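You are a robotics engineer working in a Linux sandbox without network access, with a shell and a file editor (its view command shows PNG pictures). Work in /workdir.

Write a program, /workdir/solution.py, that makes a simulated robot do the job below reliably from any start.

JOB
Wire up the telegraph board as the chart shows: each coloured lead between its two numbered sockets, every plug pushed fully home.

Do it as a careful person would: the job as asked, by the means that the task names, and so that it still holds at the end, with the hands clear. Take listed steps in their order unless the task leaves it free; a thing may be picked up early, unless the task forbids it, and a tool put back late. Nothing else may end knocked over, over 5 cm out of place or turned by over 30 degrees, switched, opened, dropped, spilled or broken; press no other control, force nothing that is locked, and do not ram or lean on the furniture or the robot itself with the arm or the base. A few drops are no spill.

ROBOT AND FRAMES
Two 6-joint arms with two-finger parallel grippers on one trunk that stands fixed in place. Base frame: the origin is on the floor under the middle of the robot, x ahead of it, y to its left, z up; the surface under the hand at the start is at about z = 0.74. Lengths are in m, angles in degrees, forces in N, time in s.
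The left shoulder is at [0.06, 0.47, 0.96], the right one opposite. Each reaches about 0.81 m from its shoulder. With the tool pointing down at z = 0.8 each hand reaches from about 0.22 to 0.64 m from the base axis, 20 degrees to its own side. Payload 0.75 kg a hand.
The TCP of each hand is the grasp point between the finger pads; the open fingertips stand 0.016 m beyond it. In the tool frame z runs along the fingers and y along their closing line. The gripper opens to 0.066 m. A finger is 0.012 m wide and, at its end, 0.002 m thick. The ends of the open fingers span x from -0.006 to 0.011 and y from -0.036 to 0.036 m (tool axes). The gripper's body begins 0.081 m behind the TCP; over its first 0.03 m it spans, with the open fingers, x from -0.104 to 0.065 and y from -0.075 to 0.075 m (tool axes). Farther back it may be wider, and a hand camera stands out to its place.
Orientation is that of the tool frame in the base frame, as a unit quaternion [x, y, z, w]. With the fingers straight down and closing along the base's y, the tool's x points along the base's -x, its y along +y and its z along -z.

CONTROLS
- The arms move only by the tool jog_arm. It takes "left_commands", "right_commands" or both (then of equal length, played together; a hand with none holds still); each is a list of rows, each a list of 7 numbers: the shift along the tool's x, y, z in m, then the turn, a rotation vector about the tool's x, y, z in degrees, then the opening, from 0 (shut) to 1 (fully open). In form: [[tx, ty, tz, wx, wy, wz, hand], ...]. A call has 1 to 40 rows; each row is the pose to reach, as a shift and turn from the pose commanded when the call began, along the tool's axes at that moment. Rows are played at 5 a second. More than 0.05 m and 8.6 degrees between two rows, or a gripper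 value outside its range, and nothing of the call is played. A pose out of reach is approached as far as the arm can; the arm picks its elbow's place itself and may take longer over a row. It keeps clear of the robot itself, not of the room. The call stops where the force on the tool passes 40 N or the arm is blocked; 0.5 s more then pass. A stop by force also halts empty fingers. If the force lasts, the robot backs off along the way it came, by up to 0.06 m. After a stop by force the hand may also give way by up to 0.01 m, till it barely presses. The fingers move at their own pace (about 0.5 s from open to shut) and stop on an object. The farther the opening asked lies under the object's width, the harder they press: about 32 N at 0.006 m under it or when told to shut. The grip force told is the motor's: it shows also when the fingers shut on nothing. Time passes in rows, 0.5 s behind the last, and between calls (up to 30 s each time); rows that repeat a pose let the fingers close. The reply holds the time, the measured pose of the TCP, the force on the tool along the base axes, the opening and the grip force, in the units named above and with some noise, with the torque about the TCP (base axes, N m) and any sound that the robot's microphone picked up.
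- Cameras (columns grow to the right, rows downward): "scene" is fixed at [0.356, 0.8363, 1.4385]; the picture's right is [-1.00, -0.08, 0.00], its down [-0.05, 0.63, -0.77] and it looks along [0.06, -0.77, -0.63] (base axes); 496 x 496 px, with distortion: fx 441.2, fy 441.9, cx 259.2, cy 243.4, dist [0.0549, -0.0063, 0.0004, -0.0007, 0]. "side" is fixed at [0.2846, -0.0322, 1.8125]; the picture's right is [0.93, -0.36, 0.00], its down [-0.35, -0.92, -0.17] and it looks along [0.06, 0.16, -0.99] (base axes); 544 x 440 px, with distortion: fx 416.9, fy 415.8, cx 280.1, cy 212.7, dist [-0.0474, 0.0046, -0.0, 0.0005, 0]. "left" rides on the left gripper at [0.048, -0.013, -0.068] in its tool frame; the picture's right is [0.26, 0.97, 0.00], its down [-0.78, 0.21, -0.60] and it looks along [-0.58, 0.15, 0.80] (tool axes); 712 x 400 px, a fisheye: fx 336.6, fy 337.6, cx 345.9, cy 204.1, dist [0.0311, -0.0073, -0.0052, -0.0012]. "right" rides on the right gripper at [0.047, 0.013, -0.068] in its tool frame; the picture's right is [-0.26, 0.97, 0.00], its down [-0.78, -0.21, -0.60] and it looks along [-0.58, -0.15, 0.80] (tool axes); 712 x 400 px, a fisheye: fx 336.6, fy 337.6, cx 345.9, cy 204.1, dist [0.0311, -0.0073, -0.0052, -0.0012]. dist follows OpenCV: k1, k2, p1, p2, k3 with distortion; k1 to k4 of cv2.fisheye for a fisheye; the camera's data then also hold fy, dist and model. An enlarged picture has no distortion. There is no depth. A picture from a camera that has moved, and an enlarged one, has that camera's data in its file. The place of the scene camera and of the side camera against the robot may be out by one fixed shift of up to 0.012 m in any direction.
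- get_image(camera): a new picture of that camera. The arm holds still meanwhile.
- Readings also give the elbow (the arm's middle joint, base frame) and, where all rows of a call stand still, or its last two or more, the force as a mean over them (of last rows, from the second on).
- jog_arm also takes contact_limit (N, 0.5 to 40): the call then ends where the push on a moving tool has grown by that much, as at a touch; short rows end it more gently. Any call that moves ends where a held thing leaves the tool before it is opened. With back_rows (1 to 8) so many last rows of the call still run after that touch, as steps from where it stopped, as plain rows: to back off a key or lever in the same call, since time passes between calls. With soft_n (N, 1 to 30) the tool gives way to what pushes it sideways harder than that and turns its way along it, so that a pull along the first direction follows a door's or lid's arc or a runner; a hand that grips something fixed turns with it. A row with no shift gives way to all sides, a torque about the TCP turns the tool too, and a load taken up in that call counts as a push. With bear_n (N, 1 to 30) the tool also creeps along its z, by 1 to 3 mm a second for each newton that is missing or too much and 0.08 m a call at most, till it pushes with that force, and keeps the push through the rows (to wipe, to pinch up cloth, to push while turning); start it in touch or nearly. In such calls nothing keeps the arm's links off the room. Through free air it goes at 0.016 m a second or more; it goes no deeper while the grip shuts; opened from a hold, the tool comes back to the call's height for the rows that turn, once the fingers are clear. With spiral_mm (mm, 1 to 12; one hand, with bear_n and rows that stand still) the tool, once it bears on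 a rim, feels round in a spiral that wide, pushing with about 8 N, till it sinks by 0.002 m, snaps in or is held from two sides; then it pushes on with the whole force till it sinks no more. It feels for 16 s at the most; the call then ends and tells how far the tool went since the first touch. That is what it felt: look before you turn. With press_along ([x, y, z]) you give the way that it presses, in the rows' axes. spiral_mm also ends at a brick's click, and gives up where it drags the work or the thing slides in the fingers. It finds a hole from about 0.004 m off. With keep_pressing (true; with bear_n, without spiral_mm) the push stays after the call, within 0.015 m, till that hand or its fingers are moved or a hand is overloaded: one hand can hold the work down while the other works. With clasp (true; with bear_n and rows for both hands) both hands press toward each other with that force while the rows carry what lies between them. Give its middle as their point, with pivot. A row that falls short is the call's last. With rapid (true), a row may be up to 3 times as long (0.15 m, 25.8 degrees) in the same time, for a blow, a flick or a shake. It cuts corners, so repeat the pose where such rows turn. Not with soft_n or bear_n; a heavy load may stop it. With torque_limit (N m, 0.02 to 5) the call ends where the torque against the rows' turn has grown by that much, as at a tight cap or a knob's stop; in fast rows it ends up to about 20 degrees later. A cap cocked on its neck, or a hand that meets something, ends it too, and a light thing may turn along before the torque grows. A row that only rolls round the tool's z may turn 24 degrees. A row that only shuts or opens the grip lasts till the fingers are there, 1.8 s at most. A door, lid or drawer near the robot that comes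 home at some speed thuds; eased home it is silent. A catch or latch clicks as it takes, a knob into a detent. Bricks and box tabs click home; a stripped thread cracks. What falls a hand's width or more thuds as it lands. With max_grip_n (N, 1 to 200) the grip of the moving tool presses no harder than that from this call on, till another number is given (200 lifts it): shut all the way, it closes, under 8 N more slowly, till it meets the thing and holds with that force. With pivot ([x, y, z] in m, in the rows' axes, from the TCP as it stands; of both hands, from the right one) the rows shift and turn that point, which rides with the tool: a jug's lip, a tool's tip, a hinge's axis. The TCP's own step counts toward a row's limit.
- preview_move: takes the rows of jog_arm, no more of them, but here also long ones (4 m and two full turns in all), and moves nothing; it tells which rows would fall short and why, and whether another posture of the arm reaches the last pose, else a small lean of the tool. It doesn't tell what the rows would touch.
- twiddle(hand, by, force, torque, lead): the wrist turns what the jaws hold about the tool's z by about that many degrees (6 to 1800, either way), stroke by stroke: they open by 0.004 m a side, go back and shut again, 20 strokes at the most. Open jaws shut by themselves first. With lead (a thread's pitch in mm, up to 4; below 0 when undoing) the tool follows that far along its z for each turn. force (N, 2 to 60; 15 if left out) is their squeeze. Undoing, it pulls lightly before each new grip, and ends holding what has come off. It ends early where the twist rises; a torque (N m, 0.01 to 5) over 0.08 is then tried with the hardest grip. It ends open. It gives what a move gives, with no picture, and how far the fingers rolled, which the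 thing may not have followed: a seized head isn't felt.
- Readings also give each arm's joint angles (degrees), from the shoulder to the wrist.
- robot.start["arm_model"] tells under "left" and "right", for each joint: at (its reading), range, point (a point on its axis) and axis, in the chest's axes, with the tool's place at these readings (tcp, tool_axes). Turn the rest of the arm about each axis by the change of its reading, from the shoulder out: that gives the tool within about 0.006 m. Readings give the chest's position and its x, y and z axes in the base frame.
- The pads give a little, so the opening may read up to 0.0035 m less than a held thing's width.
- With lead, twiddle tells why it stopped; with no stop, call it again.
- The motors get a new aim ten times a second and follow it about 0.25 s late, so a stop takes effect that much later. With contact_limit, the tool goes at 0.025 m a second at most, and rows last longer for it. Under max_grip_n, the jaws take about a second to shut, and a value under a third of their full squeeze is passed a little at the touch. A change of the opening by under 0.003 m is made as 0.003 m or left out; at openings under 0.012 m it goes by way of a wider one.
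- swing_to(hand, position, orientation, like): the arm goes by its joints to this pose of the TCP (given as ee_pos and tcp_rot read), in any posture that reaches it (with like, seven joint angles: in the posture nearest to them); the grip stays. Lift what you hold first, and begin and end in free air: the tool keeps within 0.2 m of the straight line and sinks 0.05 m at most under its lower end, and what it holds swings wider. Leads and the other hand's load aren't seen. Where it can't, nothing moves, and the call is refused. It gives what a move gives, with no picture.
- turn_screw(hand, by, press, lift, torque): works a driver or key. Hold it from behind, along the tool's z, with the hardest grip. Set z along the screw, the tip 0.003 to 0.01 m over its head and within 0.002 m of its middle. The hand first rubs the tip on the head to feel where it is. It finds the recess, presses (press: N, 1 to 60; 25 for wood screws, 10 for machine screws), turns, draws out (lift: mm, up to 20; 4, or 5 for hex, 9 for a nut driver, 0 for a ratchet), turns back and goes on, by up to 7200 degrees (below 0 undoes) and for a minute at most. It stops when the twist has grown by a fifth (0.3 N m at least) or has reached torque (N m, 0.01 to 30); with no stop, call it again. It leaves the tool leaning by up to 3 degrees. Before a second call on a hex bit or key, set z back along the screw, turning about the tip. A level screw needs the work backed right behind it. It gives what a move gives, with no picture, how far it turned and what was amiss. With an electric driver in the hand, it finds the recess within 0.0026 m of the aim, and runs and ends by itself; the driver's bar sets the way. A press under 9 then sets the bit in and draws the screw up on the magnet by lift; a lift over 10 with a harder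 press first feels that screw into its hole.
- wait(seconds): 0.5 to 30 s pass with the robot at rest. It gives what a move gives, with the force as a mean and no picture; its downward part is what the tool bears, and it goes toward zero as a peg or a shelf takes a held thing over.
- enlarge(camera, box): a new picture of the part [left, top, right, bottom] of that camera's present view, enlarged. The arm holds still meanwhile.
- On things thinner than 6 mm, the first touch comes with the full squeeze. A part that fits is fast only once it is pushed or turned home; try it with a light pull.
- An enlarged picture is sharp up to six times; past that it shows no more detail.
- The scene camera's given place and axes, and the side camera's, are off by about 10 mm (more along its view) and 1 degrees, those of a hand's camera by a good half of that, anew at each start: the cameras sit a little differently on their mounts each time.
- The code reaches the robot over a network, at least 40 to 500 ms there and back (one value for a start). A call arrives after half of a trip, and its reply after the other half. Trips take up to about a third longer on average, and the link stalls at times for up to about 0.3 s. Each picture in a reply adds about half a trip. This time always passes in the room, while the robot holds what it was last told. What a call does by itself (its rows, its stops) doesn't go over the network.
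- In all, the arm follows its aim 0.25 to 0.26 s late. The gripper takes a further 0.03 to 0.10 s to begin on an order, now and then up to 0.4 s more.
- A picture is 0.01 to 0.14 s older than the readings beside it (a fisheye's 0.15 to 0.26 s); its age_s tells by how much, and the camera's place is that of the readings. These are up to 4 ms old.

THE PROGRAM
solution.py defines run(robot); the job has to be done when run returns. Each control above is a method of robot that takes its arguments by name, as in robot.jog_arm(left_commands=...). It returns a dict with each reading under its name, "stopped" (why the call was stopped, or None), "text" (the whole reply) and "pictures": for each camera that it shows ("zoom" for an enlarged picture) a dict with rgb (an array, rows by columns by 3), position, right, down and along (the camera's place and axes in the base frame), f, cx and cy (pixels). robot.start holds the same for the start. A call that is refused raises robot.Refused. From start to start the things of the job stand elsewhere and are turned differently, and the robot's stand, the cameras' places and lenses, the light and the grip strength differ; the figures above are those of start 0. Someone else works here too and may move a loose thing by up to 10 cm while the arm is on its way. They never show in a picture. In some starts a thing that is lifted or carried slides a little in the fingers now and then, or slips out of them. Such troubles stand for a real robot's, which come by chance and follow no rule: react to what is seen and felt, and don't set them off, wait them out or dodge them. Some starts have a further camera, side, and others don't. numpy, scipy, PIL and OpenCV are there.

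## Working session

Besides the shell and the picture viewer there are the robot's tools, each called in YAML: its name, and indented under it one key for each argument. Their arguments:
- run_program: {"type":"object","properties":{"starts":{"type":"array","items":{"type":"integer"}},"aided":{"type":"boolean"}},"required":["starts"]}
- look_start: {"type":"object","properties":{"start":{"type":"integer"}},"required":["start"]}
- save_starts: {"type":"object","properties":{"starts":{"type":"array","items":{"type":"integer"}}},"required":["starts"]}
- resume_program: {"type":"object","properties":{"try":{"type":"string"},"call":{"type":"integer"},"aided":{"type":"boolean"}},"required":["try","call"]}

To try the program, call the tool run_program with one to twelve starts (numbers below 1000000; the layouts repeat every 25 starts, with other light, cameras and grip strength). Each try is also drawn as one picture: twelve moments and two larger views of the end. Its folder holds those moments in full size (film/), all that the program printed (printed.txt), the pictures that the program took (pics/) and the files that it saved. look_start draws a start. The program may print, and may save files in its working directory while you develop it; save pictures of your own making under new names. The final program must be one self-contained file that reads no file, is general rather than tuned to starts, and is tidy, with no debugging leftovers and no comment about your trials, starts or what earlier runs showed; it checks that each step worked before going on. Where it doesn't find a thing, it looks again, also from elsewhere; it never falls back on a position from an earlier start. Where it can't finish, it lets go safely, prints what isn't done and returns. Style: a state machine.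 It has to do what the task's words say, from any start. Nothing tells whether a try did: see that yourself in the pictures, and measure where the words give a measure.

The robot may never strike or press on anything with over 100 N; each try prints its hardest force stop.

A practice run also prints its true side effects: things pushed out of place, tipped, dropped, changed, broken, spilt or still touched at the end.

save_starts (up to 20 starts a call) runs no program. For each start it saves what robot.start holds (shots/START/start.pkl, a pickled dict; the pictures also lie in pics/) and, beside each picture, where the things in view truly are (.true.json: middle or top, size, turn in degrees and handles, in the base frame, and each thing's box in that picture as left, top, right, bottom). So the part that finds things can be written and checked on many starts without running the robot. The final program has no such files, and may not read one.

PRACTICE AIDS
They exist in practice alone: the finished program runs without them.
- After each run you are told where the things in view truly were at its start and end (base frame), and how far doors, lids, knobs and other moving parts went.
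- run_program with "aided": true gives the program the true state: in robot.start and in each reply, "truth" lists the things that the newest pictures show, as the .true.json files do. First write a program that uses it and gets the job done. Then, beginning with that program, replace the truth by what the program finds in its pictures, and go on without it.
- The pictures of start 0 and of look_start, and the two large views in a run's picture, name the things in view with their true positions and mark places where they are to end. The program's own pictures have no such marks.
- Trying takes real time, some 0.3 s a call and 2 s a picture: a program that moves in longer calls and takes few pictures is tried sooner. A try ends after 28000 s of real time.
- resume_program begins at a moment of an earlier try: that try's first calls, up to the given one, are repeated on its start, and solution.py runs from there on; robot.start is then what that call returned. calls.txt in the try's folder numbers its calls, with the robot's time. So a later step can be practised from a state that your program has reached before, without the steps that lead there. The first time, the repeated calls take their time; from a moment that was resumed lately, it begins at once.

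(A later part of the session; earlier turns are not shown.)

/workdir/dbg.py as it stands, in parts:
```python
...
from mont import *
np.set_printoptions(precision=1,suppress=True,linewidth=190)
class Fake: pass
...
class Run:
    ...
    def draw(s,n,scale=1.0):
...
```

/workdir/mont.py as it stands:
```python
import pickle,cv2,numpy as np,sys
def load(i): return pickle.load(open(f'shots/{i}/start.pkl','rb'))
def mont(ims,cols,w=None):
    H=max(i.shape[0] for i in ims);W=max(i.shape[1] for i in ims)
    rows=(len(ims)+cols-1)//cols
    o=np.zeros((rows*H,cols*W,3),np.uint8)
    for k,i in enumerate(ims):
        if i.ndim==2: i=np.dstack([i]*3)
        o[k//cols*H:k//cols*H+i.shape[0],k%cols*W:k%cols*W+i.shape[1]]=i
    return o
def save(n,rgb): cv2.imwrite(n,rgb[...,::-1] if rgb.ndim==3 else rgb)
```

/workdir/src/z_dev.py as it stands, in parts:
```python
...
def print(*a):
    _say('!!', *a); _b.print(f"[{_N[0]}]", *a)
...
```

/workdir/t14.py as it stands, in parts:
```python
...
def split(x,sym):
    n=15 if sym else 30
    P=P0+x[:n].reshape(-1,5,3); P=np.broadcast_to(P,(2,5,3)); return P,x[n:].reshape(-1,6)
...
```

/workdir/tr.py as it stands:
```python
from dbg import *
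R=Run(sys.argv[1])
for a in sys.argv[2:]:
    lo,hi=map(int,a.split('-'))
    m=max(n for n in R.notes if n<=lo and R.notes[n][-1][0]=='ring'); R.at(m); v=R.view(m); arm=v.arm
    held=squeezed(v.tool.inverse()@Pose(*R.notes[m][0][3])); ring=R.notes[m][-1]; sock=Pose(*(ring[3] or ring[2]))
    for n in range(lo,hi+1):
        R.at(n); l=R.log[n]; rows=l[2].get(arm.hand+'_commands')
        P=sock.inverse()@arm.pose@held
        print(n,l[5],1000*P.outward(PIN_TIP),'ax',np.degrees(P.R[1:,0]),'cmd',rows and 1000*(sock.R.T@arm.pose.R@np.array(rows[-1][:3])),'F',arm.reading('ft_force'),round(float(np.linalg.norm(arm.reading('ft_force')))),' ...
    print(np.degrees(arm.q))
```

run_program:
  starts: [0,1,2,3]

```text
start 0: the program ran to its end; ended at 284 s after 204 calls; force stops 1, the hardest at 40 N; side effects: none; picture: runs/019_start0/film.png
truly, at the start (base frame, m): red lead middle [0.334, 0.211, 0.743]; red plug middle [0.415, 0.289, 0.746], turned -61.0 degrees; red plug middle [0.443, 0.241, 0.747], turned -62.0 degrees; blue lead middle [0.285, -0.162, 0.742]; blue plug middle [0.397, -0.15, 0.746], turned -98.0 degrees; blue plug middle [0.39, -0.205, 0.746], turned -98.0 degrees; green lead middle [0.367, 0.169, 0.744]; green plug middle [0.479, 0.151, 0.746], turned -114.0 degrees; green plug middle [0.456, 0.1, 0.746], turned -113.0 degrees; yellow lead middle [0.24, 0.386, 0.734]; yellow plug middle [0.352, 0.402, 0.747], turned -97.0 degrees; yellow plug middle [0.345, 0.347, 0.747], turned -96.0 degrees; white lead middle [0.352, -0.05, 0.743]; white plug middle [0.463, -0.032, 0.746], turned -95.0 degrees; white plug middle [0.458, -0.088, 0.746], turned -95.0 degrees
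truly, at the end (base frame, m): red lead middle [0.441, 0.232, 0.778]; red plug middle [0.532, 0.126, 0.776], turned -90.0 degrees; red plug middle [0.532, 0.344, 0.776], turned -90.0 degrees; blue lead middle [0.285, -0.162, 0.742]; blue plug middle [0.397, -0.15, 0.746], turned -98.0 degrees; blue plug middle [0.39, -0.205, 0.746], turned -98.0 degrees; green lead middle [0.392, 0.179, 0.764]; green plug middle [0.485, 0.151, 0.746], turned -131.0 degrees; green plug middle [0.454, 0.096, 0.747], turned -120.0 degrees; yellow lead middle [0.24, 0.386, 0.734]; yellow plug middle [0.352, 0.402, 0.747], turned -97.0 degrees; yellow plug middle [0.345, 0.347, 0.747], turned -96.0 degrees; white lead middle [0.452, 0.304, 0.761]; white plug middle [0.532, 0.261, 0.776], turned -90.0 degrees; white plug middle [0.531, 0.396, 0.776], turned -90.0 degrees; wiring chart middle [0.844, 0.089, 0.873], turned -98.0 degrees
[137] pick_up: the fingers shut to 13.4 mm, which is not a plug

start 1: the program ran to its end; ended at 293 s after 229 calls; force stops 1, the hardest at 40 N; side effects: none; picture: runs/019_start1/film.png
truly, at the start (base frame, m): red lead middle [0.328, 0.242, 0.743]; red plug middle [0.432, 0.286, 0.746], turned -82.0 degrees; red plug middle [0.44, 0.23, 0.746], turned -82.0 degrees; blue lead middle [0.388, -0.189, 0.743]; blue plug middle [0.498, -0.159, 0.746], turned -89.0 degrees; blue plug middle [0.499, -0.215, 0.746], turned -89.0 degrees; green lead middle [0.337, 0.103, 0.743]; green plug middle [0.45, 0.096, 0.746], turned -108.0 degrees; green plug middle [0.433, 0.042, 0.746], turned -108.0 degrees; yellow lead middle [0.391, 0.336, 0.743]; yellow plug middle [0.5, 0.36, 0.746], turned -88.0 degrees; yellow plug middle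 [0.502, 0.304, 0.746], turned -88.0 degrees; white lead middle [0.367, -0.011, 0.743]; white plug middle [0.48, -0.013, 0.746], turned -105.0 degrees; white plug middle [0.465, -0.067, 0.746], turned -105.0 degrees
truly, at the end (base frame, m): red lead middle [0.506, 0.198, 0.777]; red plug middle [0.531, 0.126, 0.776], turned -90.0 degrees; red plug middle [0.531, 0.344, 0.776], turned -89.0 degrees; blue lead middle [0.388, -0.189, 0.743]; blue plug middle [0.498, -0.159, 0.746], turned -89.0 degrees; blue plug middle [0.499, -0.215, 0.746], turned -89.0 degrees; green lead middle [0.337, 0.103, 0.743]; green plug middle [0.45, 0.096, 0.746], turned -108.0 degrees; green plug middle [0.433, 0.043, 0.746], turned -109.0 degrees; yellow lead middle [0.39, 0.333, 0.743]; yellow plug middle [0.5, 0.36, 0.746], turned -88.0 degrees; yellow plug middle [0.5, 0.298, 0.746], turned -87.0 degrees; white lead middle [0.446, 0.331, 0.759]; white plug middle [0.531, 0.261, 0.776], turned -90.0 degrees; white plug middle [0.531, 0.396, 0.776], turned -90.0 degrees; wiring chart middle [0.815, 0.207, 0.873], turned -80.0 degrees
[160] insert: the plug does not sit in the fingers as it should

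start 2: the program ran to its end; ended at 378 s after 249 calls; force stops 0; side effects: none; picture: runs/019_start2/film.png
truly, at the start (base frame, m): red lead middle [0.388, 0.266, 0.743]; red plug middle [0.492, 0.31, 0.746], turned -81.0 degrees; red plug middle [0.5, 0.255, 0.746], turned -81.0 degrees; blue lead middle [0.374, -0.238, 0.744]; blue plug middle [0.471, -0.179, 0.747], turned -74.0 degrees; blue plug middle [0.489, -0.233, 0.746], turned -73.0 degrees; green lead middle [0.379, 0.126, 0.743]; green plug middle [0.492, 0.119, 0.746], turned -108.0 degrees; green plug middle [0.476, 0.066, 0.746], turned -108.0 degrees; yellow lead middle [0.238, 0.385, 0.732]; yellow plug middle [0.35, 0.385, 0.747], turned -104.0 degrees; yellow plug middle [0.336, 0.332, 0.746], turned -104.0 degrees; white lead middle [0.382, -0.138, 0.743]; white plug middle [0.469, -0.067, 0.746], turned -65.0 degrees; white plug middle [0.493, -0.118, 0.746], turned -65.0 degrees
truly, at the end (base frame, m): red lead middle [0.439, 0.242, 0.775]; red plug middle [0.532, 0.126, 0.776], turned -90.0 degrees; red plug middle [0.529, 0.344, 0.776], turned -92.0 degrees; blue lead middle [0.374, -0.236, 0.743]; blue plug middle [0.47, -0.178, 0.746], turned -77.0 degrees; blue plug middle [0.489, -0.233, 0.746], turned -73.0 degrees; green lead middle [0.381, 0.122, 0.743]; green plug middle [0.492, 0.119, 0.746], turned -108.0 degrees; green plug middle [0.478, 0.052, 0.748], turned -114.0 degrees; yellow lead middle [0.238, 0.385, 0.732]; yellow plug middle [0.35, 0.385, 0.747], turned -104.0 degrees; yellow plug middle [0.336, 0.332, 0.746], turned -104.0 degrees; white lead middle [0.459, 0.32, 0.759]; white plug middle [0.532, 0.261, 0.776], turned -90.0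 degrees; white plug middle [0.531, 0.396, 0.776], turned -90.0 degrees; wiring chart middle [0.79, 0.185, 0.873], turned -95.0 degrees
[117] insert: the plug does not sit in the fingers as it should

start 3: the program ran to its end; ended at 285 s after 200 calls; force stops 0; side effects: none; picture: runs/019_start3/film.png
truly, at the start (base frame, m): red lead middle [0.323, 0.156, 0.743]; red plug middle [0.396, 0.244, 0.746], turned -54.0 degrees; red plug middle [0.428, 0.198, 0.746], turned -54.0 degrees; blue lead middle [0.368, -0.205, 0.743]; blue plug middle [0.481, -0.219, 0.746], turned -111.0 degrees; blue plug middle [0.461, -0.271, 0.746], turned -111.0 degrees; green lead middle [0.324, 0.048, 0.744]; green plug middle [0.422, 0.102, 0.747], turned -72.0 degrees; green plug middle [0.437, 0.053, 0.746], turned -75.0 degrees; yellow lead middle [0.366, 0.299, 0.743]; yellow plug middle [0.476, 0.303, 0.746], turned -95.0 degrees; yellow plug middle [0.471, 0.247, 0.746], turned -95.0 degrees; white lead middle [0.293, -0.019, 0.744]; white plug middle [0.406, -0.002, 0.747], turned -94.0 degrees; white plug middle [0.399, -0.057, 0.746], turned -97.0 degrees
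truly, at the end (base frame, m): red lead middle [0.437, 0.226, 0.771]; red plug middle [0.531, 0.126, 0.776], turned -175.0 degrees; red plug middle [0.531, 0.344, 0.776], turned -91.0 degrees; blue lead middle [0.368, -0.205, 0.743]; blue plug middle [0.481, -0.219, 0.746], turned -111.0 degrees; blue plug middle [0.461, -0.271, 0.746], turned -111.0 degrees; green lead middle [0.324, 0.048, 0.743]; green plug middle [0.422, 0.103, 0.746], turned -74.0 degrees; green plug middle [0.437, 0.053, 0.746], turned -75.0 degrees; yellow lead middle [0.367, 0.304, 0.743]; yellow plug middle [0.476, 0.303, 0.746], turned -96.0 degrees; yellow plug middle [0.471, 0.247, 0.746], turned -96.0 degrees; white lead middle [0.463, 0.345, 0.768]; white plug middle [0.532, 0.396, 0.776], turned 90.0 degrees; white plug middle [0.531, 0.261, 0.776], turned -90.0 degrees; wiring chart middle [0.824, 0.106, 0.873], turned -100.0 degrees
```

```bash
cd /workdir; for s in 0 1 2 3; do echo == $s; cut -c1-250 runs/019_start$s/out.txt; done
```

```text
== 0
[42] face [540.6  99.7 779.4] -0.0 [(array([ 53.1, -12.9, -68.9]), array([-0.1, -0.3, -0.1,  0.4,  0.2,  2. ])), (array([ 52.8,  17.2, -73.3]), array([ 0. , -0.2, -0.2, -0.3,  0.4, -1.5]))]
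[51] pick_up white left (35, -5, 0) [458. -33. 749.] h-5 -> 3 cost 4.7
[58]   grasp w 0.012 31.7 off [ 3.7  1.  13.6] plug dz 0.8 open 28.1
[62]   measure [ 4.6 13.1] p35.2 -> [ 4.1 12.8] p35.1 ag 0.86 ring [ 0.  -0.   0.3] tip [-20.   -0.7   3.6]
[77]   push 3 aim [0. 0.] IN snap n 8 6 entry [0.4 0.5 0.5] end [13.2 -0.3  0.6] F [19.  0.  3.] idle [ 6. -4. -3.] 3.8/14 4.4/8 7.0/12 8.3/12 8.7/18 10.4/19 13.2/19
[80]   gap 3 0.1 ag [0.92, 0.92, 0.91] ring [-0.   0.1  0.2]
[82] pick_up white left (22, 0, 0) [449.  -6. 748.] h-76 -> 1 cost 2.1
[92]   grasp w 0.0118 32.3 off [ 3.6 -2.1 11.8] plug dz 0.4 open 27.6
[96]   measure [ 4.7 11.7] p22.5 -> [12.   8.2] p22.5 ag 0.84 ring [ 0.  -0.1  0.3] tip [-26.9  -0.9   3.1]
[113]   push 1 aim [0. 0.] IN silent n 8 8 entry [-1.7 -0.1  0.2] end [11.7  0.  -0.5] F [37. -2. -2.] idle [ 6. -2. -2.] 4.3/11 5.5/8 7.8/11 9.1/15 11.1/17 11.5/21 11.6/27 11.7/33 11.7/37
[116]   gap 1 2.9 ag [0.89, 0.89, 0.89] ring [-0.   0.1  0.1]
[122]   grasp w 0.012 31.6 off [ 0.9 -0.3 12.8] plug dz 30.7 open 28.8
[125]   push 1 aim [0. 0.] IN snap n 0 2 entry [10.5  0.  -0.2] end [12.2 -0.1  0.3] F [16. -1.  0.] idle [10. -1. -4.] 10.5/10 12.2/16
[128]   gap 1 0.7 ag [0.9, 0.9, 0.9] ring [-0.   0.   0.4]
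[130] pick_up red left (22, 0, 0) [410. 287. 749.] h26 -> 2 cost 2.0
[137] !! pick_up: the fingers shut to 13.4 mm, which is not a plug
[137] recover
[141] pick_up red left (22, 0, 0) [438. 237. 749.] h30 -> 2 cost 2.0
[151]   grasp w 0.012 32.2 off [ 3.9  2.1 13.6] plug dz -0.1 open 19.7
[155]   measure [ 4.4 13.7] p22.8 -> [ 4.2 12.9] p22.6 ag 0.77 ring [ 0.  -0.   0.3] tip [-21.3  -1.5   0.4]
[169]   push 2 aim [0. 0.] IN snap n 7 6 entry [-1.3 -0.5 -0. ] end [14.2 -0.1  0.6] F [25. -1.  3.] idle [ 6. -2. -2.] 4.3/12 5.7/12 7.3/12 8.6/16 9.4/21 11.7/21 14.2/25
[172]   gap 2 -0.1 ag [0.86, 0.86, 0.46] ring None
[176] pick_up red left (22, 0, 0) [423. 328. 749.] h19 -> 5 cost 0.0
[183]   grasp w 0.0118 31.8 off [ 3.6  1.4 11.5] plug dz -0.1 open 27.8
[187]   measure [ 5.3 10.8] p22.6 -> [ 4.9 10.8] p21.5 ag 0.78 ring [ 0.  -0.4  0.4] tip [-17.4   0.5  -0.3]
[201]   push 5 aim [0. 0.] IN snap n 6 7 entry [-0.7 -0.2 -0.4] end [13.8 -0.3  1. ] F [32. -6.  3.] idle [ 7. -6. -2.] 2.4/11 3.7/12 6.9/9 7.4/15 8.6/18 8.7/26 8.8/28 13.8/32
[204]   gap 5 0.4 ag [0.85, 0.84, 0.51] ring [-0.   0.1  0.2]
[204] cpu 42.660035488 seated [1, 2, 3, 5] t 283.4
== 1
[42] face [544.3 100.6 776. ] 0.01 [(array([ 41.4, -16. , -72.5]), array([-0.6,  0.2, -0.4,  1.3, -0.5,  0.9])), (array([ 54.9,   9.8, -69.5]), array([-1.1,  0.2, -0.3,  2.8, -0.6, -2.9]))]
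[49] pick_up white left (35, 0, 0) [479. -11. 746.] h-15 -> 3 cost 1.7
[56]   grasp w 0.0118 33.3 off [ 3.5 -0.9 11.7] plug dz 0.8 open 27.9
[60]   measure [ 5.5 11. ] p35.1 -> [ 4.9 10.8] p35.4 ag 0.85 ring None tip [-20.4   0.4   0.9]
[74]   push 3 aim [0. 0.] IN snap n 5 8 entry [ 0.1 -0.7  0. ] end [11.7 -0.   1.7] F [26. -2.  4.] idle [ 5. -3. -2.] 0.1/11 3.2/9 3.4/11 4.6/12 6.7/13 7.8/16 8.4/22 10.6/21 11.7/26
[77]   gap 3 0.9 ag [0.89, 0.89, 0.87] ring None
[79] pick_up white left (28, 0, 0) [460. -28. 746.] h-69 -> 1 cost 0.6
[86]   grasp w 0.0118 33.4 off [ 3.7 -1.7 11.4] plug dz 0.6 open 27.8
[90]   measure [ 4.7 11.3] p27.8 -> [ 5.4 10.5] p28.6 ag 0.88 ring None tip [-20.5  -0.2  -0.8]
[106]   push 1 aim [0. 0.] IN snap n 7 8 entry [-0.4  0.7 -0.1] end [12.3  0.2  1.2] F [26. -2.  3.] idle [ 7. -2. -2.] 0.5/19 0.6/20 5.0/11 7.6/12 7.7/16 8.5/20 10.1/23 11.1/19 12.3/26
[109]   gap 1 0.2 ag [0.81, 0.82, 0.73] ring None
[113] pick_up red left (22, 0, 0) [438. 229. 746.] h9 -> 2 cost 0.4
[122]   grasp w 0.0118 32.6 off [ 4.8 -0.1 11.6] plug dz 0.1 open 27.8
[126]   measure [ 5.  11.5] p22.1 -> [ 5.5 10.1] p23.0 ag 0.72 ring None tip [-20.9  -1.2   0.9]
[140]   push 2 aim [0. 0.] IN snap n 8 5 entry [-0.2 -0.6  0.7] end [12.1  0.2  0.9] F [17. -1.  5.] idle [ 7. -2. -1.] 3.4/11 5.3/11 5.8/8 8.0/13 8.7/15 12.1/17
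[143]   gap 2 0.8 ag [0.86, 0.86, 0.44] ring None
[145] pick_up red left (22, 0, 0) [430. 285. 746.] h8 -> 5 cost 2.0
[156]   grasp w 0.0118 32.7 off [ 6.5  3.8 11.7] plug dz 0.6 open 27.2
[160] !! insert: the plug does not sit in the fingers as it should
[160] recover
[163] lay_down red left (22, 0, 0) [477. 128. 808.] h-0 -> [469. 141. 746.] h0 cost 0.2
[176] pick_up red left (22, 0, 0) [464. 170. 745.] h-17 -> 5 cost 0.9
[185]   grasp w 0.0118 33.0 off [ 4.7  0.5 11.9] plug dz -0.3 open 27.8
[189]   measure [ 5.1 11.7] p21.8 -> [ 5.3 10.1] p21.8 ag 0.76 ring None tip [-19.4   3.4   1. ]
[206]   push 5 aim [0. 0.] IN snap n 8 8 entry [-1.4 -0.4  0.5] end [13.4 -0.5  0. ] F [35. -8.  0.] idle [ 8. -8. -1.] 3.9/15 4.5/11 7.3/10 8.7/19 9.7/19 10.5/23 12.2/26 12.7/34 13.4/35
[209]   gap 5 2.0 ag [0.54, 0.55, 0.38] ring None
[215]   grasp w 0.0118 33.1 off [ 1.3  0.2 13. ] plug dz 30.3 open 28.9
[226]   push 5 aim [0. 0.] IN silent n 0 10 entry [11.3 -0.4 -0.2] end [17.3 -0.6  0.5] F [34. -7. -3.] idle [16. -8. -3.] 11.4/16 11.3/24 11.3/19 11.4/29 13.7/26 14.2/33 15.8/32 16.5/37 16.6/32 17.3/34
[229]   gap 5 0.5 ag [0.71, 0.72, 0.43] ring None
[229] cpu 40.341145693 seated [1, 2, 3, 5] t 293.1
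== 2
[42] face [538.9 102.2 774.6] 0.38 [(array([ 41.3, -12. , -63.2]), array([-0.8,  0.2,  0.1,  1.3,  0.7, -2.8])), (array([ 41.4,   6.8, -58.6]), array([-0.5,  0.1, -0.1,  2. , -0.3, -1.4]))]
[52] pick_up white right (22, 0, 0) [464. -69. 744.] h26 -> [404.   1. 744.] h0 cost 1.1
[59]   grasp w 0.0118 32.8 off [ 4.4 -0.7 11.2] plug dz 0.9 open 28.1
[60] lay_down white right (22, 0, 0) [464. -69. 744.] h26 -> [404.   1. 744.] h0 cost 1.1
[70] pick_up white left (22, 0, 0) [407.   3. 744.] h13 -> 3 cost 1.3
[78]   grasp w 0.0118 33.0 off [ 4.5 -0.2 11.5] plug dz 1.3 open 27.9
[83]   measure [ 4.8 11.1] p22.0 -> [ 4.4 10.7] p22.6 ag 0.83 ring [ 0.  -0.   0.2] tip [-17.5  -1.6  -1. ]
[97]   push 3 aim [0. 0.] IN snap n 6 7 entry [-1.4  0.5  0.4] end [13.4  0.1  0.1] F [19. -2.  2.] idle [ 5. -2. -1.] 3.1/10 5.0/9 6.2/9 8.1/13 8.8/15 10.7/18 12.2/19 13.4/19
[100]   gap 3 0.2 ag [0.88, 0.88, 0.68] ring [-0.  -0.1 -0.1]
[102] pick_up white left (18, 0, 0) [437.  64. 744.] h-53 -> 1 cost 2.1
[113]   grasp w 0.0118 32.8 off [10.8 -2.2 11.5] plug dz 0.8 open 18.9
[117] !! insert: the plug does not sit in the fingers as it should
[117] recover
[120] lay_down white left (18, 0, 0) [470. 396. 808.] h-0 -> [383. 241. 744.] h0 cost 0.9
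[130] pick_up white left (18, 0, 0) [401. 234. 744.] h-16 -> 1 cost 2.4
[137]   grasp w 0.0118 32.7 off [ 1.3  0.5 12.4] plug dz 0.5 open 22.8
[141]   measure [ 3.4 12.5] p17.8 -> [ 1.8 11.2] p18.4 ag 0.79 ring [-0.   0.  -0.3] tip [-18.8   0.5   1.1]
[155]   push 1 aim [0. 0.] IN snap n 7 6 entry [-0.8 -0.2  0.3] end [13.2  0.3  0.9] F [19. -1.  3.] idle [ 6. -0. -2.] 4.3/12 5.4/9 7.9/11 9.5/14 11.0/15 12.2/13 13.2/19
[158]   gap 1 0.3 ag [0.89, 0.89, 0.67] ring [-0.  -0.   0.5]
[160] pick_up red left (28, 0, 0) [483. 311. 744.] h9 -> 5 cost 0.3
[171]   grasp w 0.0118 33.1 off [ 8.2  1.7 10.3] plug dz -0.3 open 27.8
[175]   measure [ 9.4 10. ] p28.0 -> [9.3 8.4] p28.8 ag 0.81 ring [-0.  -0.  -0.2] tip [-19.5   2.1   1.8]
[188]   push 5 aim [0. 0.] IN snap n 7 5 entry [-1.3 -0.3 -0.1] end [14.1  0.2 -0.2] F [18. -4.  0.] idle [ 7. -7. -2.] 7.4/9 9.1/12 9.5/12 11.1/10 12.5/12 14.1/18
[191]   gap 5 -0.2 ag [0.86, 0.86, 0.44] ring [-0.  -0.1  0.3]
[193] pick_up red left (35, 0, 0) [495. 247. 744.] h27 -> 2 cost 2.6
[202]   grasp w 0.0118 32.9 off [ 2.6  1.9 14.3] plug dz -0.7 open 28.3
[206]   measure [ 2.8 14.2] p35.3 -> [ 3.  12.2] p37.9 ag 0.67 ring [ 0.   0.1 -0.1] tip [-21.7  -1.8   2.1]
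[226]   push 2 aim [0. 0.] IN silent n 9 10 entry [-1.6  0.   0.5] end [11.8 -0.2 -0.5] F [35. -2. -3.] idle [ 5. -2. -2.] 5.5/8 6.8/10 8.6/13 8.8/15 9.9/17 10.0/26 10.4/32 11.2/31 11.6/34 11.7/34 11.8/35
[229]   gap 2 3.6 ag [0.86, 0.86, 0.86] ring [-0.  -0.1  0.2]
[235]   grasp w 0.0118 33.1 off [ 1.  -1.1 14.1] plug dz 30.4 open 28.8
[246]   push 2 aim [0. 0.] IN silent n 0 10 entry [9.9 0.3 0.1] end [14.   0.   0.1] F [35. -1.  2.] idle [11. -2. -5.] 9.9/11 10.5/17 10.6/20 11.3/27 11.4/34 11.6/33 11.8/35 12.0/38 13.8/29 14.0/35
[249]   gap 2 1.9 ag [0.83, 0.83, 0.83] ring [-0.  -0.1  0.3]
[249] cpu 41.400273887999994 seated [1, 2, 3, 5] t 377.7
== 3
[42] face [538.   95.4 771.5] -0.69 [(array([ 43.6,  -5.2, -65.6]), array([ 1.7,  0.3,  0.4, -3. , -2.1, -3.5])), (array([ 47.3,  12.5, -63. ]), array([-1.4,  0.4, -0.2,  1.6,  3.6, -0.2]))]
[47] pick_up white left (35, 0, 0) [388. -60. 741.] h-7 -> 3 cost 3.9
[57]   grasp w 0.0119 31.2 off [ 5.1  2.4 12.3] plug dz 2.0 open 28.0
[61]   measure [ 5.3 12.5] p34.7 -> [ 5.5 11.1] p35.4 ag 0.80 ring [ 0.  -0.3 -0.2] tip [-22.8  -0.7   0. ]
[77]   push 3 aim [0. 0.] IN snap n 9 6 entry [-0.3 -0.4 -0.3] end [13.6  0.   0.5] F [17. -3.  4.] idle [ 6. -4. -2.] 3.9/10 5.2/9 7.7/8 9.0/13 10.0/14 12.3/16 13.6/17
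[80]   gap 3 0.2 ag [0.88, 0.88, 0.8] ring [-0.   0.1  0. ]
[85] pick_up white left (22, 0, 0) [404.  14. 741.] h-63 -> 1 cost 1.2
[95]   grasp w 0.0123 31.0 off [ 4.6  0.7 11.7] plug dz 1.6 open 27.6
[99]   measure [ 5.6 11.2] p21.8 -> [5.2 9.8] p23.2 ag 0.76 ring [ 0.   0.1 -0.1] tip [-18.1  -0.7   0.3]
[116]   push 1 aim [0. 0.] IN snap n 6 10 entry [0. 0. 0.] end [16.3 -0.5  0.4] F [30. -1.  2.] idle [ 7. -0. -2.] 4.5/9 6.1/8 7.4/11 9.0/19 9.1/18 9.6/23 10.9/25 11.1/32 11.9/32 14.3/31 16.3/30
[119]   gap 1 -0.6 ag [0.84, 0.84, 0.54] ring [-0.   0.   0.2]
[121] pick_up red left (22, 0, 0) [422. 190. 741.] h36 -> 2 cost 2.0
[130]   grasp w 0.0119 31.2 off [ 4.1  1.1 13.4] plug dz 0.0 open 27.6
[134]   measure [ 4.1 13.4] p22.0 -> [ 4.  11.9] p22.1 ag 0.79 ring [-0.   0.1 -0.2] tip [-21.4  -1.9   0.9]
[148]   push 2 aim [0. 0.] IN snap n 7 6 entry [-1.4  0.2 -1.5] end [14.6 -0.5  0.5] F [18.  0.  5.] idle [ 7. -2. -2.] 4.1/8 5.1/10 6.1/12 9.3/14 10.6/16 12.4/22 14.6/18
[151]   gap 2 0.1 ag [0.86, 0.84, 0.43] ring [-0.  -0.2  0.4]
[153] pick_up red left (22, 0, 0) [386. 247. 741.] h-69 -> 5 cost 2.0
[164]   grasp w 0.0119 30.8 off [12.  -4.6 10.7] plug dz -0.4 open 18.9
[168]   measure [11.9 10.5] p23.9 -> [11.8  8.7] p26.6 ag 0.55 ring [-0.  0.  0.] tip [-18.7   0.6  -0.2]
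[183]   push 5 aim [0. 0.] IN silent n 7 7 entry [-0.5  0.2  0.3] end [12.  -0.4 -0.4] F [30. -4.  4.] idle [ 8. -8. -1.] 4.5/10 6.6/12 7.7/10 8.3/16 8.5/22 9.3/25 10.7/29 12.0/30
[186]   gap 5 8.3 ag [0.73, 0.74, 0.74] ring [-0.   0.1  0. ]
[192]   grasp w 0.0119 31.1 off [ 0.3 -0.  12.4] plug dz 30.3 open 28.7
[197]   push 5 aim [0. 0.] IN snap n 0 4 entry [ 6.2 -0.3  0.1] end [12.8 -0.5  0.4] F [20. -6.  2.] idle [10. -5.  1.] 6.2/10 7.4/13 8.9/17 12.8/20
[200]   gap 5 0.4 ag [0.86, 0.86, 0.51] ring [-0.   0.2  0.3]
[200] cpu 35.719454396 seated [1, 2, 3, 5] t 285.1
```

View /workdir/runs/019_start1/film.png

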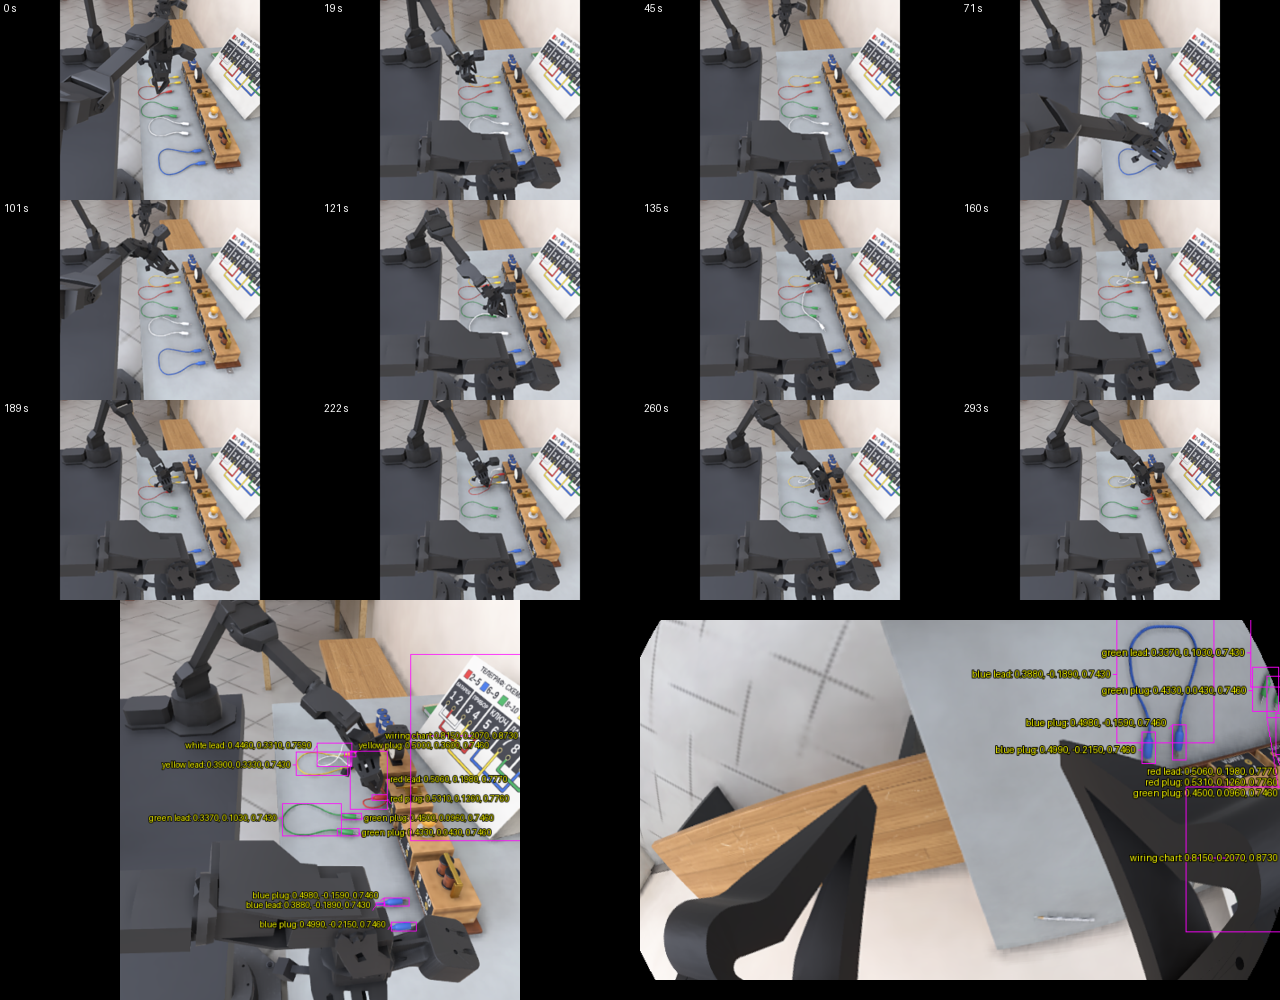

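```bash
cd /workdir; python3 dbg.py 019_start2 4 0.6 113-117 171-175 202-206 229 249 ; ls runs/019_start2 runs/019_start2/film; python3 -c "
from PIL import Image; print(Image.open('v/s.png').size)"
```

```text
runs/019_start2:
calls.txt
film
film.png
log.pkl
out.txt
pics
printed.txt
solution.py

runs/019_start2/film:
00_0s.png
01_21s.png
02_50s.png
03_73s.png
04_89s.png
05_126s.png
06_152s.png
07_189s.png
08_223s.png
09_263s.png
10_329s.png
11_378s.png
(1708, 854)
```

View /workdir/v/s.png

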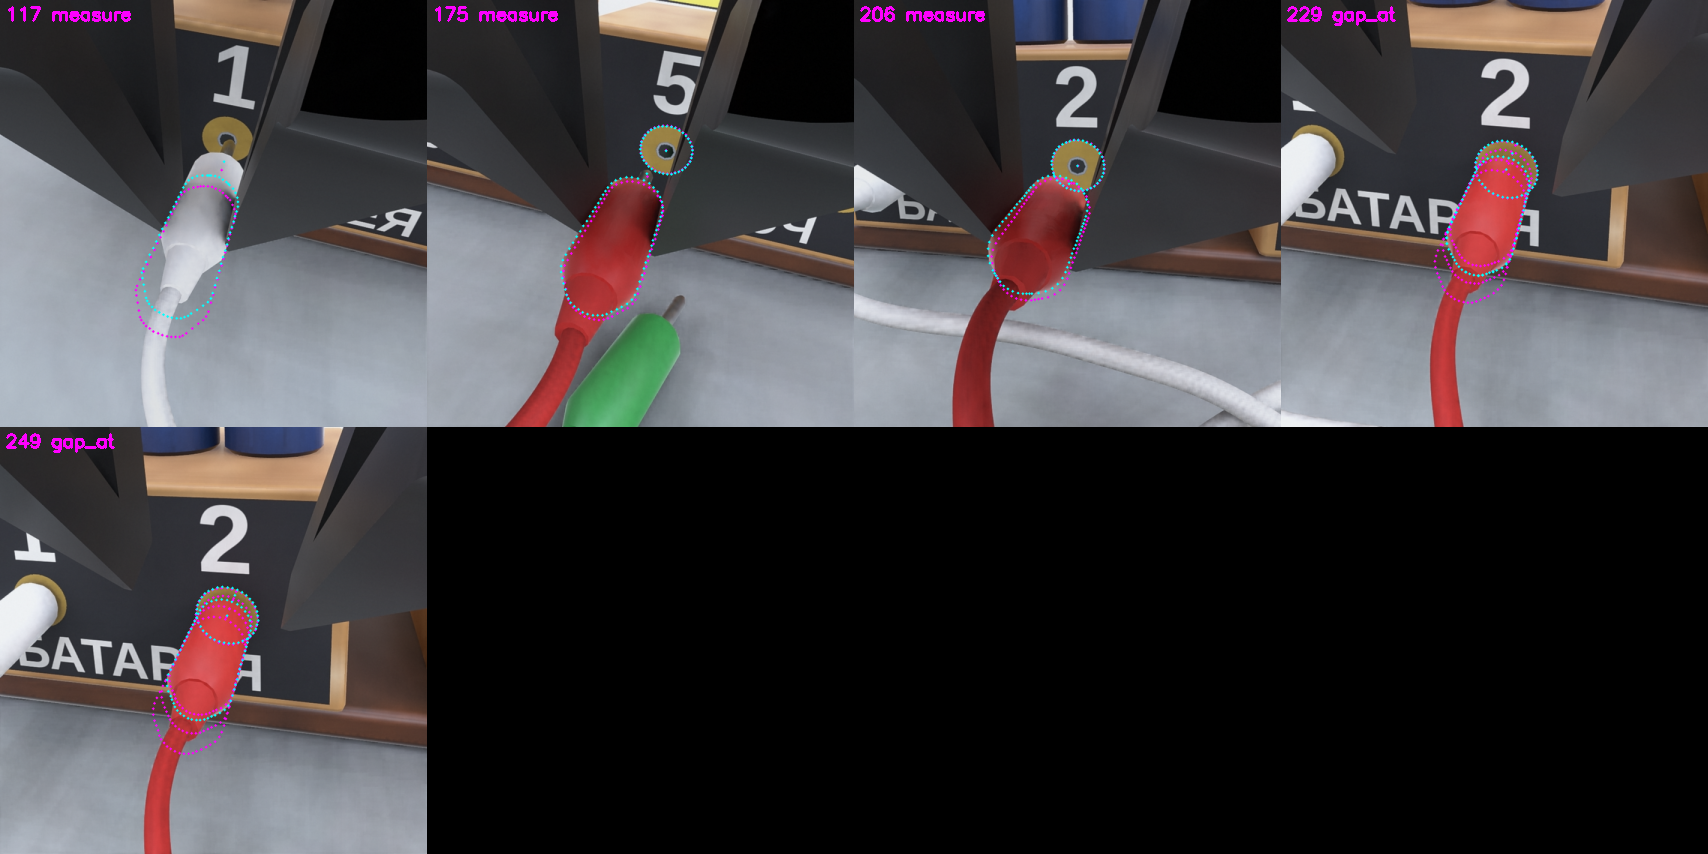

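```bash
cd /workdir; sed -i 's/np.set_printoptions(precision=1,suppress=True,linewidth=190)/np.set_printoptions(precision=1,suppress=True,linewidth=220)/' dbg.py; python3 tr.py 019_start2 214-227 235-247 | cut -c1-170;  python3 tr.py 019_start3 105-117 | cut -c1-170
```

```text
214 creep [ 3.9 -0.3 -0.4] ax [ 0.1 -2.5] cmd [ 3.   0.3 -0.1] F [-4.7, 1.3, 4.3] 7 T [0.19, -0.06, 0.05] 0.0118 
215 creep [ 5.5 -0.7 -0.4] ax [-0.  -2.7] cmd [3.  0.2 0.2] F [-7.6, 2.9, 3.6] 9 T [0.14, -0.05, 0.05] 0.0118 
216 press [ 6.8 -0.2 -0.2] ax [-0.  -2.5] cmd [4.6 4.3 3.2] F [-10.4, 1.0, 2.8] 11 T [0.13, 0.05, 0.22] 0.0118 
217 press [ 8.6 -0.2 -0.3] ax [ 0.1 -2.4] cmd [5.1 1.4 4. ] F [-12.8, 0.7, 1.0] 13 T [0.04, 0.17, 0.16] 0.0118 
218 press [ 8.8 -0.2 -0.3] ax [-0.1 -2.5] cmd [2.5 0.7 1.3] F [-15.1, 1.4, 1.5] 15 T [0.21, 0.12, 0.07] 0.0118 
219 press [ 9.9 -0.2 -0.3] ax [ 0.1 -2.3] cmd [4.7 2.6 3. ] F [-16.7, -1.4, -0.5] 17 T [0.12, 0.2, 0.32] 0.0118 
220 press [10.  -0.2 -0.5] ax [-0.1 -2.4] cmd [ 3.5 -1.2  2.5] F [-25.6, 3.3, 2.2] 26 T [0.23, 0.04, 0.3] 0.0118 
221 press [10.4  0.1 -0.6] ax [ 0.1 -2.5] cmd [5.2 6.4 3. ] F [-31.8, 1.4, 4.0] 32 T [-0.05, 0.39, 0.14] 0.0118 
222 press [11.2  0.1 -0.6] ax [-0.  -2.4] cmd [3.8 1.7 3.2] F [-30.7, 1.9, 2.9] 31 T [0.06, 0.29, 0.24] 0.0118 
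223 press [11.6  0.1 -0.3] ax [ 0.1 -2.1] cmd [4.  3.2 2.8] F [-34.3, 0.8, 1.4] 34 T [-0.08, 0.4, 0.26] 0.0118 
224 press [11.7  0.1 -0.3] ax [ 0.1 -2.1] cmd [ 0.6  0.6 -0.2] F [-33.6, -1.0, 0.9] 34 T [-0.02, 0.41, 0.33] 0.0118 
225 press [11.8 -0.2 -0.5] ax [ 0. -2.] cmd [ 0.3 -2.8  0.1] F [-35.4, 2.1, 3.4] 36 T [0.09, 0.36, 0.39] 0.0118 
226 relax [11.8 -0.4 -0.2] ax [ 0.4 -1.8] cmd [-29.4 -18.7 -14.8] F [1.2, -3.2, -1.9] 4 T [0.02, 0.0, 0.09] 0.0118 
227 set_fingers [10.4  0.6 -1.4] ax [ 0.4 -2.2] cmd [0. 0. 0.] F [0.5, -1.1, -3.5] 4 T [0.15, -0.05, 0.02] 0.0258 
[ 25.2  29.5 115.2 -79.6  21.5  95.8]
235 set_fingers [ 6.9  0.4 -1. ] ax [ 0.7 -2.7] cmd [0. 0. 0.] F [-5.7, 2.5, 3.3] 7 T [-0.12, -0.03, -0.18] 0.0118 
236 press [ 7.1  0.4 -1. ] ax [ 0.9 -2.7] cmd [5.7 1.6 4.7] F [-11.4, 2.2, 4.6] 12 T [0.13, 0.09, 0.09] 0.0118 
237 press [ 7.7  0.5 -1.1] ax [ 0.9 -2.6] cmd [5.9 0.8 5.4] F [-16.8, 1.5, 1.4] 17 T [-0.11, 0.28, 0.13] 0.0118 
238 press [ 7.8  0.4 -1.1] ax [ 0.5 -2.6] cmd [3.8 0.  2.7] F [-20.2, 4.0, 1.5] 21 T [0.16, 0.14, 0.13] 0.0118 
239 press [ 8.5  0.4 -1. ] ax [ 0.6 -2.5] cmd [5.  4.9 3. ] F [-27.0, 1.8, 3.8] 27 T [0.08, 0.31, 0.31] 0.0118 
240 press [ 8.7  0.3 -1. ] ax [ 0.4 -2.5] cmd [5.1 0.4 4.5] F [-33.5, 4.8, 3.8] 34 T [-0.01, 0.28, 0.16] 0.0118 
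241 press [ 8.8  0.3 -1. ] ax [ 0.3 -2.4] cmd [3.1 5.6 1.9] F [-33.2, 1.9, 2.4] 33 T [0.05, 0.34, 0.2] 0.0118 
242 press [ 9.   0.4 -1.1] ax [ 0.3 -2.6] cmd [1.9 0.1 1.3] F [-35.3, 2.9, 2.5] 36 T [-0.16, 0.42, 0.12] 0.0118 
243 press [ 9.3  0.3 -1. ] ax [ 0.3 -2.5] cmd [0.8 1.7 0.1] F [-37.6, 4.2, 2.8] 38 T [-0.15, 0.37, 0.19] 0.0118 
244 press [11.   0.3 -0.9] ax [ 0.3 -2.1] cmd [-0.2  3.8 -1. ] F [-28.9, 1.9, 0.5] 29 T [-0.07, 0.09, 0.15] 0.0118 
245 press [11.2  0.2 -1. ] ax [ 0.  -2.4] cmd [3.6 1.4 2. ] F [-34.8, 1.4, -2.3] 35 T [0.19, 0.17, 0.14] 0.0118 
246 relax [11.2  0.1 -1.1] ax [ 0.4 -2.4] cmd [-28.2 -21.  -14.9] F [-6.3, 2.7, 0.2] 7 T [-0.05, -0.15, -0.06] 0.0118 
247 set_fingers [13.1  0.1 -0.4] ax [-0.2 -2.2] cmd [0. 0. 0.] F [-0.7, 0.1, -2.5] 3 T [0.13, -0.03, 0.13] 0.0258 
[ 25.2  29.7 114.7 -79.1  21.7  94.4]
105 creep [ 4.5 -0.1 -0.4] ax [-0.2 -1.9] cmd [ 3.  -0.2 -0. ] F [-9.2, 1.0, 2.8] 10 T [0.0, -0.18, -0.06] 0.0123 
106 press [ 6.1 -0.2  0.1] ax [-0.3 -1.6] cmd [ 4.6 -1.4  4. ] F [-7.9, 1.1, 0.7] 8 T [-0.05, 0.32, 0.05] 0.0123 
107 press [ 7.4 -0.1  0.3] ax [-0.5 -1.3] cmd [ 4.5 -0.8  3.2] F [-11.1, 0.8, -0.4] 11 T [0.01, 0.32, 0.05] 0.0123 
108 press [ 9.  -0.4  0.9] ax [-0.5 -1.1] cmd [ 4.9 -1.1  3.3] F [-19.4, 3.2, -1.2] 20 T [0.02, -0.19, -0.02] 0.0123 
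109 press [ 9.1 -0.3  0.8] ax [-0.3 -1.2] cmd [-1.4  3.  -2.6] F [-18.4, 2.2, 3.4] 19 T [-0.12, -0.14, 0.01] 0.0123 
110 press [ 9.6 -0.5  0.7] ax [-0.3 -1.2] cmd [5.9 0.3 5. ] F [-22.6, 1.9, 1.3] 23 T [0.04, 0.06, -0.04] 0.0123 
111 press [10.9 -0.6  0.8] ax [-0.4 -0.9] cmd [5.2 0.2 3.8] F [-25.2, 1.2, 0.4] 25 T [-0.03, 0.15, 0.03] 0.0119 
112 press [11.1 -0.7  0.7] ax [-0.4 -0.9] cmd [ 5.8 -0.8  4.1] F [-31.7, 2.4, -0.2] 32 T [-0.03, 0.32, 0.06] 0.0119 
113 press [11.9 -0.8  0.6] ax [-0.6 -0.7] cmd [2.7 1.2 1.2] F [-31.6, 1.3, -0.1] 32 T [-0.06, 0.35, 0.12] 0.0119 
114 press [14.3 -0.9  0.7] ax [-0.5 -0.5] cmd [ 2.6 -0.7  1.4] F [-31.0, 2.5, -3.0] 31 T [0.02, 0.22, 0.03] 0.0119 
115 press [16.3 -0.5  0.4] ax [-0.3 -0. ] cmd [ 1.5  2.1 -0.7] F [-30.1, 0.6, -2.0] 30 T [-0.1, 0.26, 0.08] 0.0119 snap
116 relax [16.2 -0.1  0.4] ax [-0.1 -0.1] cmd [-23.4  -4.8 -12.9] F [-5.7, 0.9, 0.5] 6 T [-0.11, -0.18, 0.01] 0.0119 
117 set_fingers [16.7 -0.3  0.7] ax [-0.3  0.1] cmd [0. 0. 0.] F [-0.2, 0.6, -2.1] 2 T [0.02, 0.22, 0.05] 0.0259 
[  9.3  29.4 108.2  -8.5  21.1  23.7]
```

```bash
cd /workdir; cat > dbg2.py <<'E'
from dbg import *
ims=[]
for a in sys.argv[3:]:
    name,ns=a.split(':'); R=Run(name)
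    for b in ns.split(','):
        if b.isdigit(): L=[int(b)]
        elif '-' in b: lo,hi=map(int,b.split('-')); L=[n for n in R.files if lo<=n<=hi]
        else: L=[n for n in R.files if R.log[n][5]==b]
        for n in L:
            im=R.draw(n,float(sys.argv[2])); cv2.putText(im,name[-7:],(5,42),0,0.6,(255,0,255),2); ims.append(im)
save('/workdir/v/s.png',mont(ims,int(sys.argv[1])))
E
python3 dbg2.py 4 0.6 019_start3:154-168,186 019_start1:160,209,229 019_start0:96,131-137
```

```text
(no output)
```

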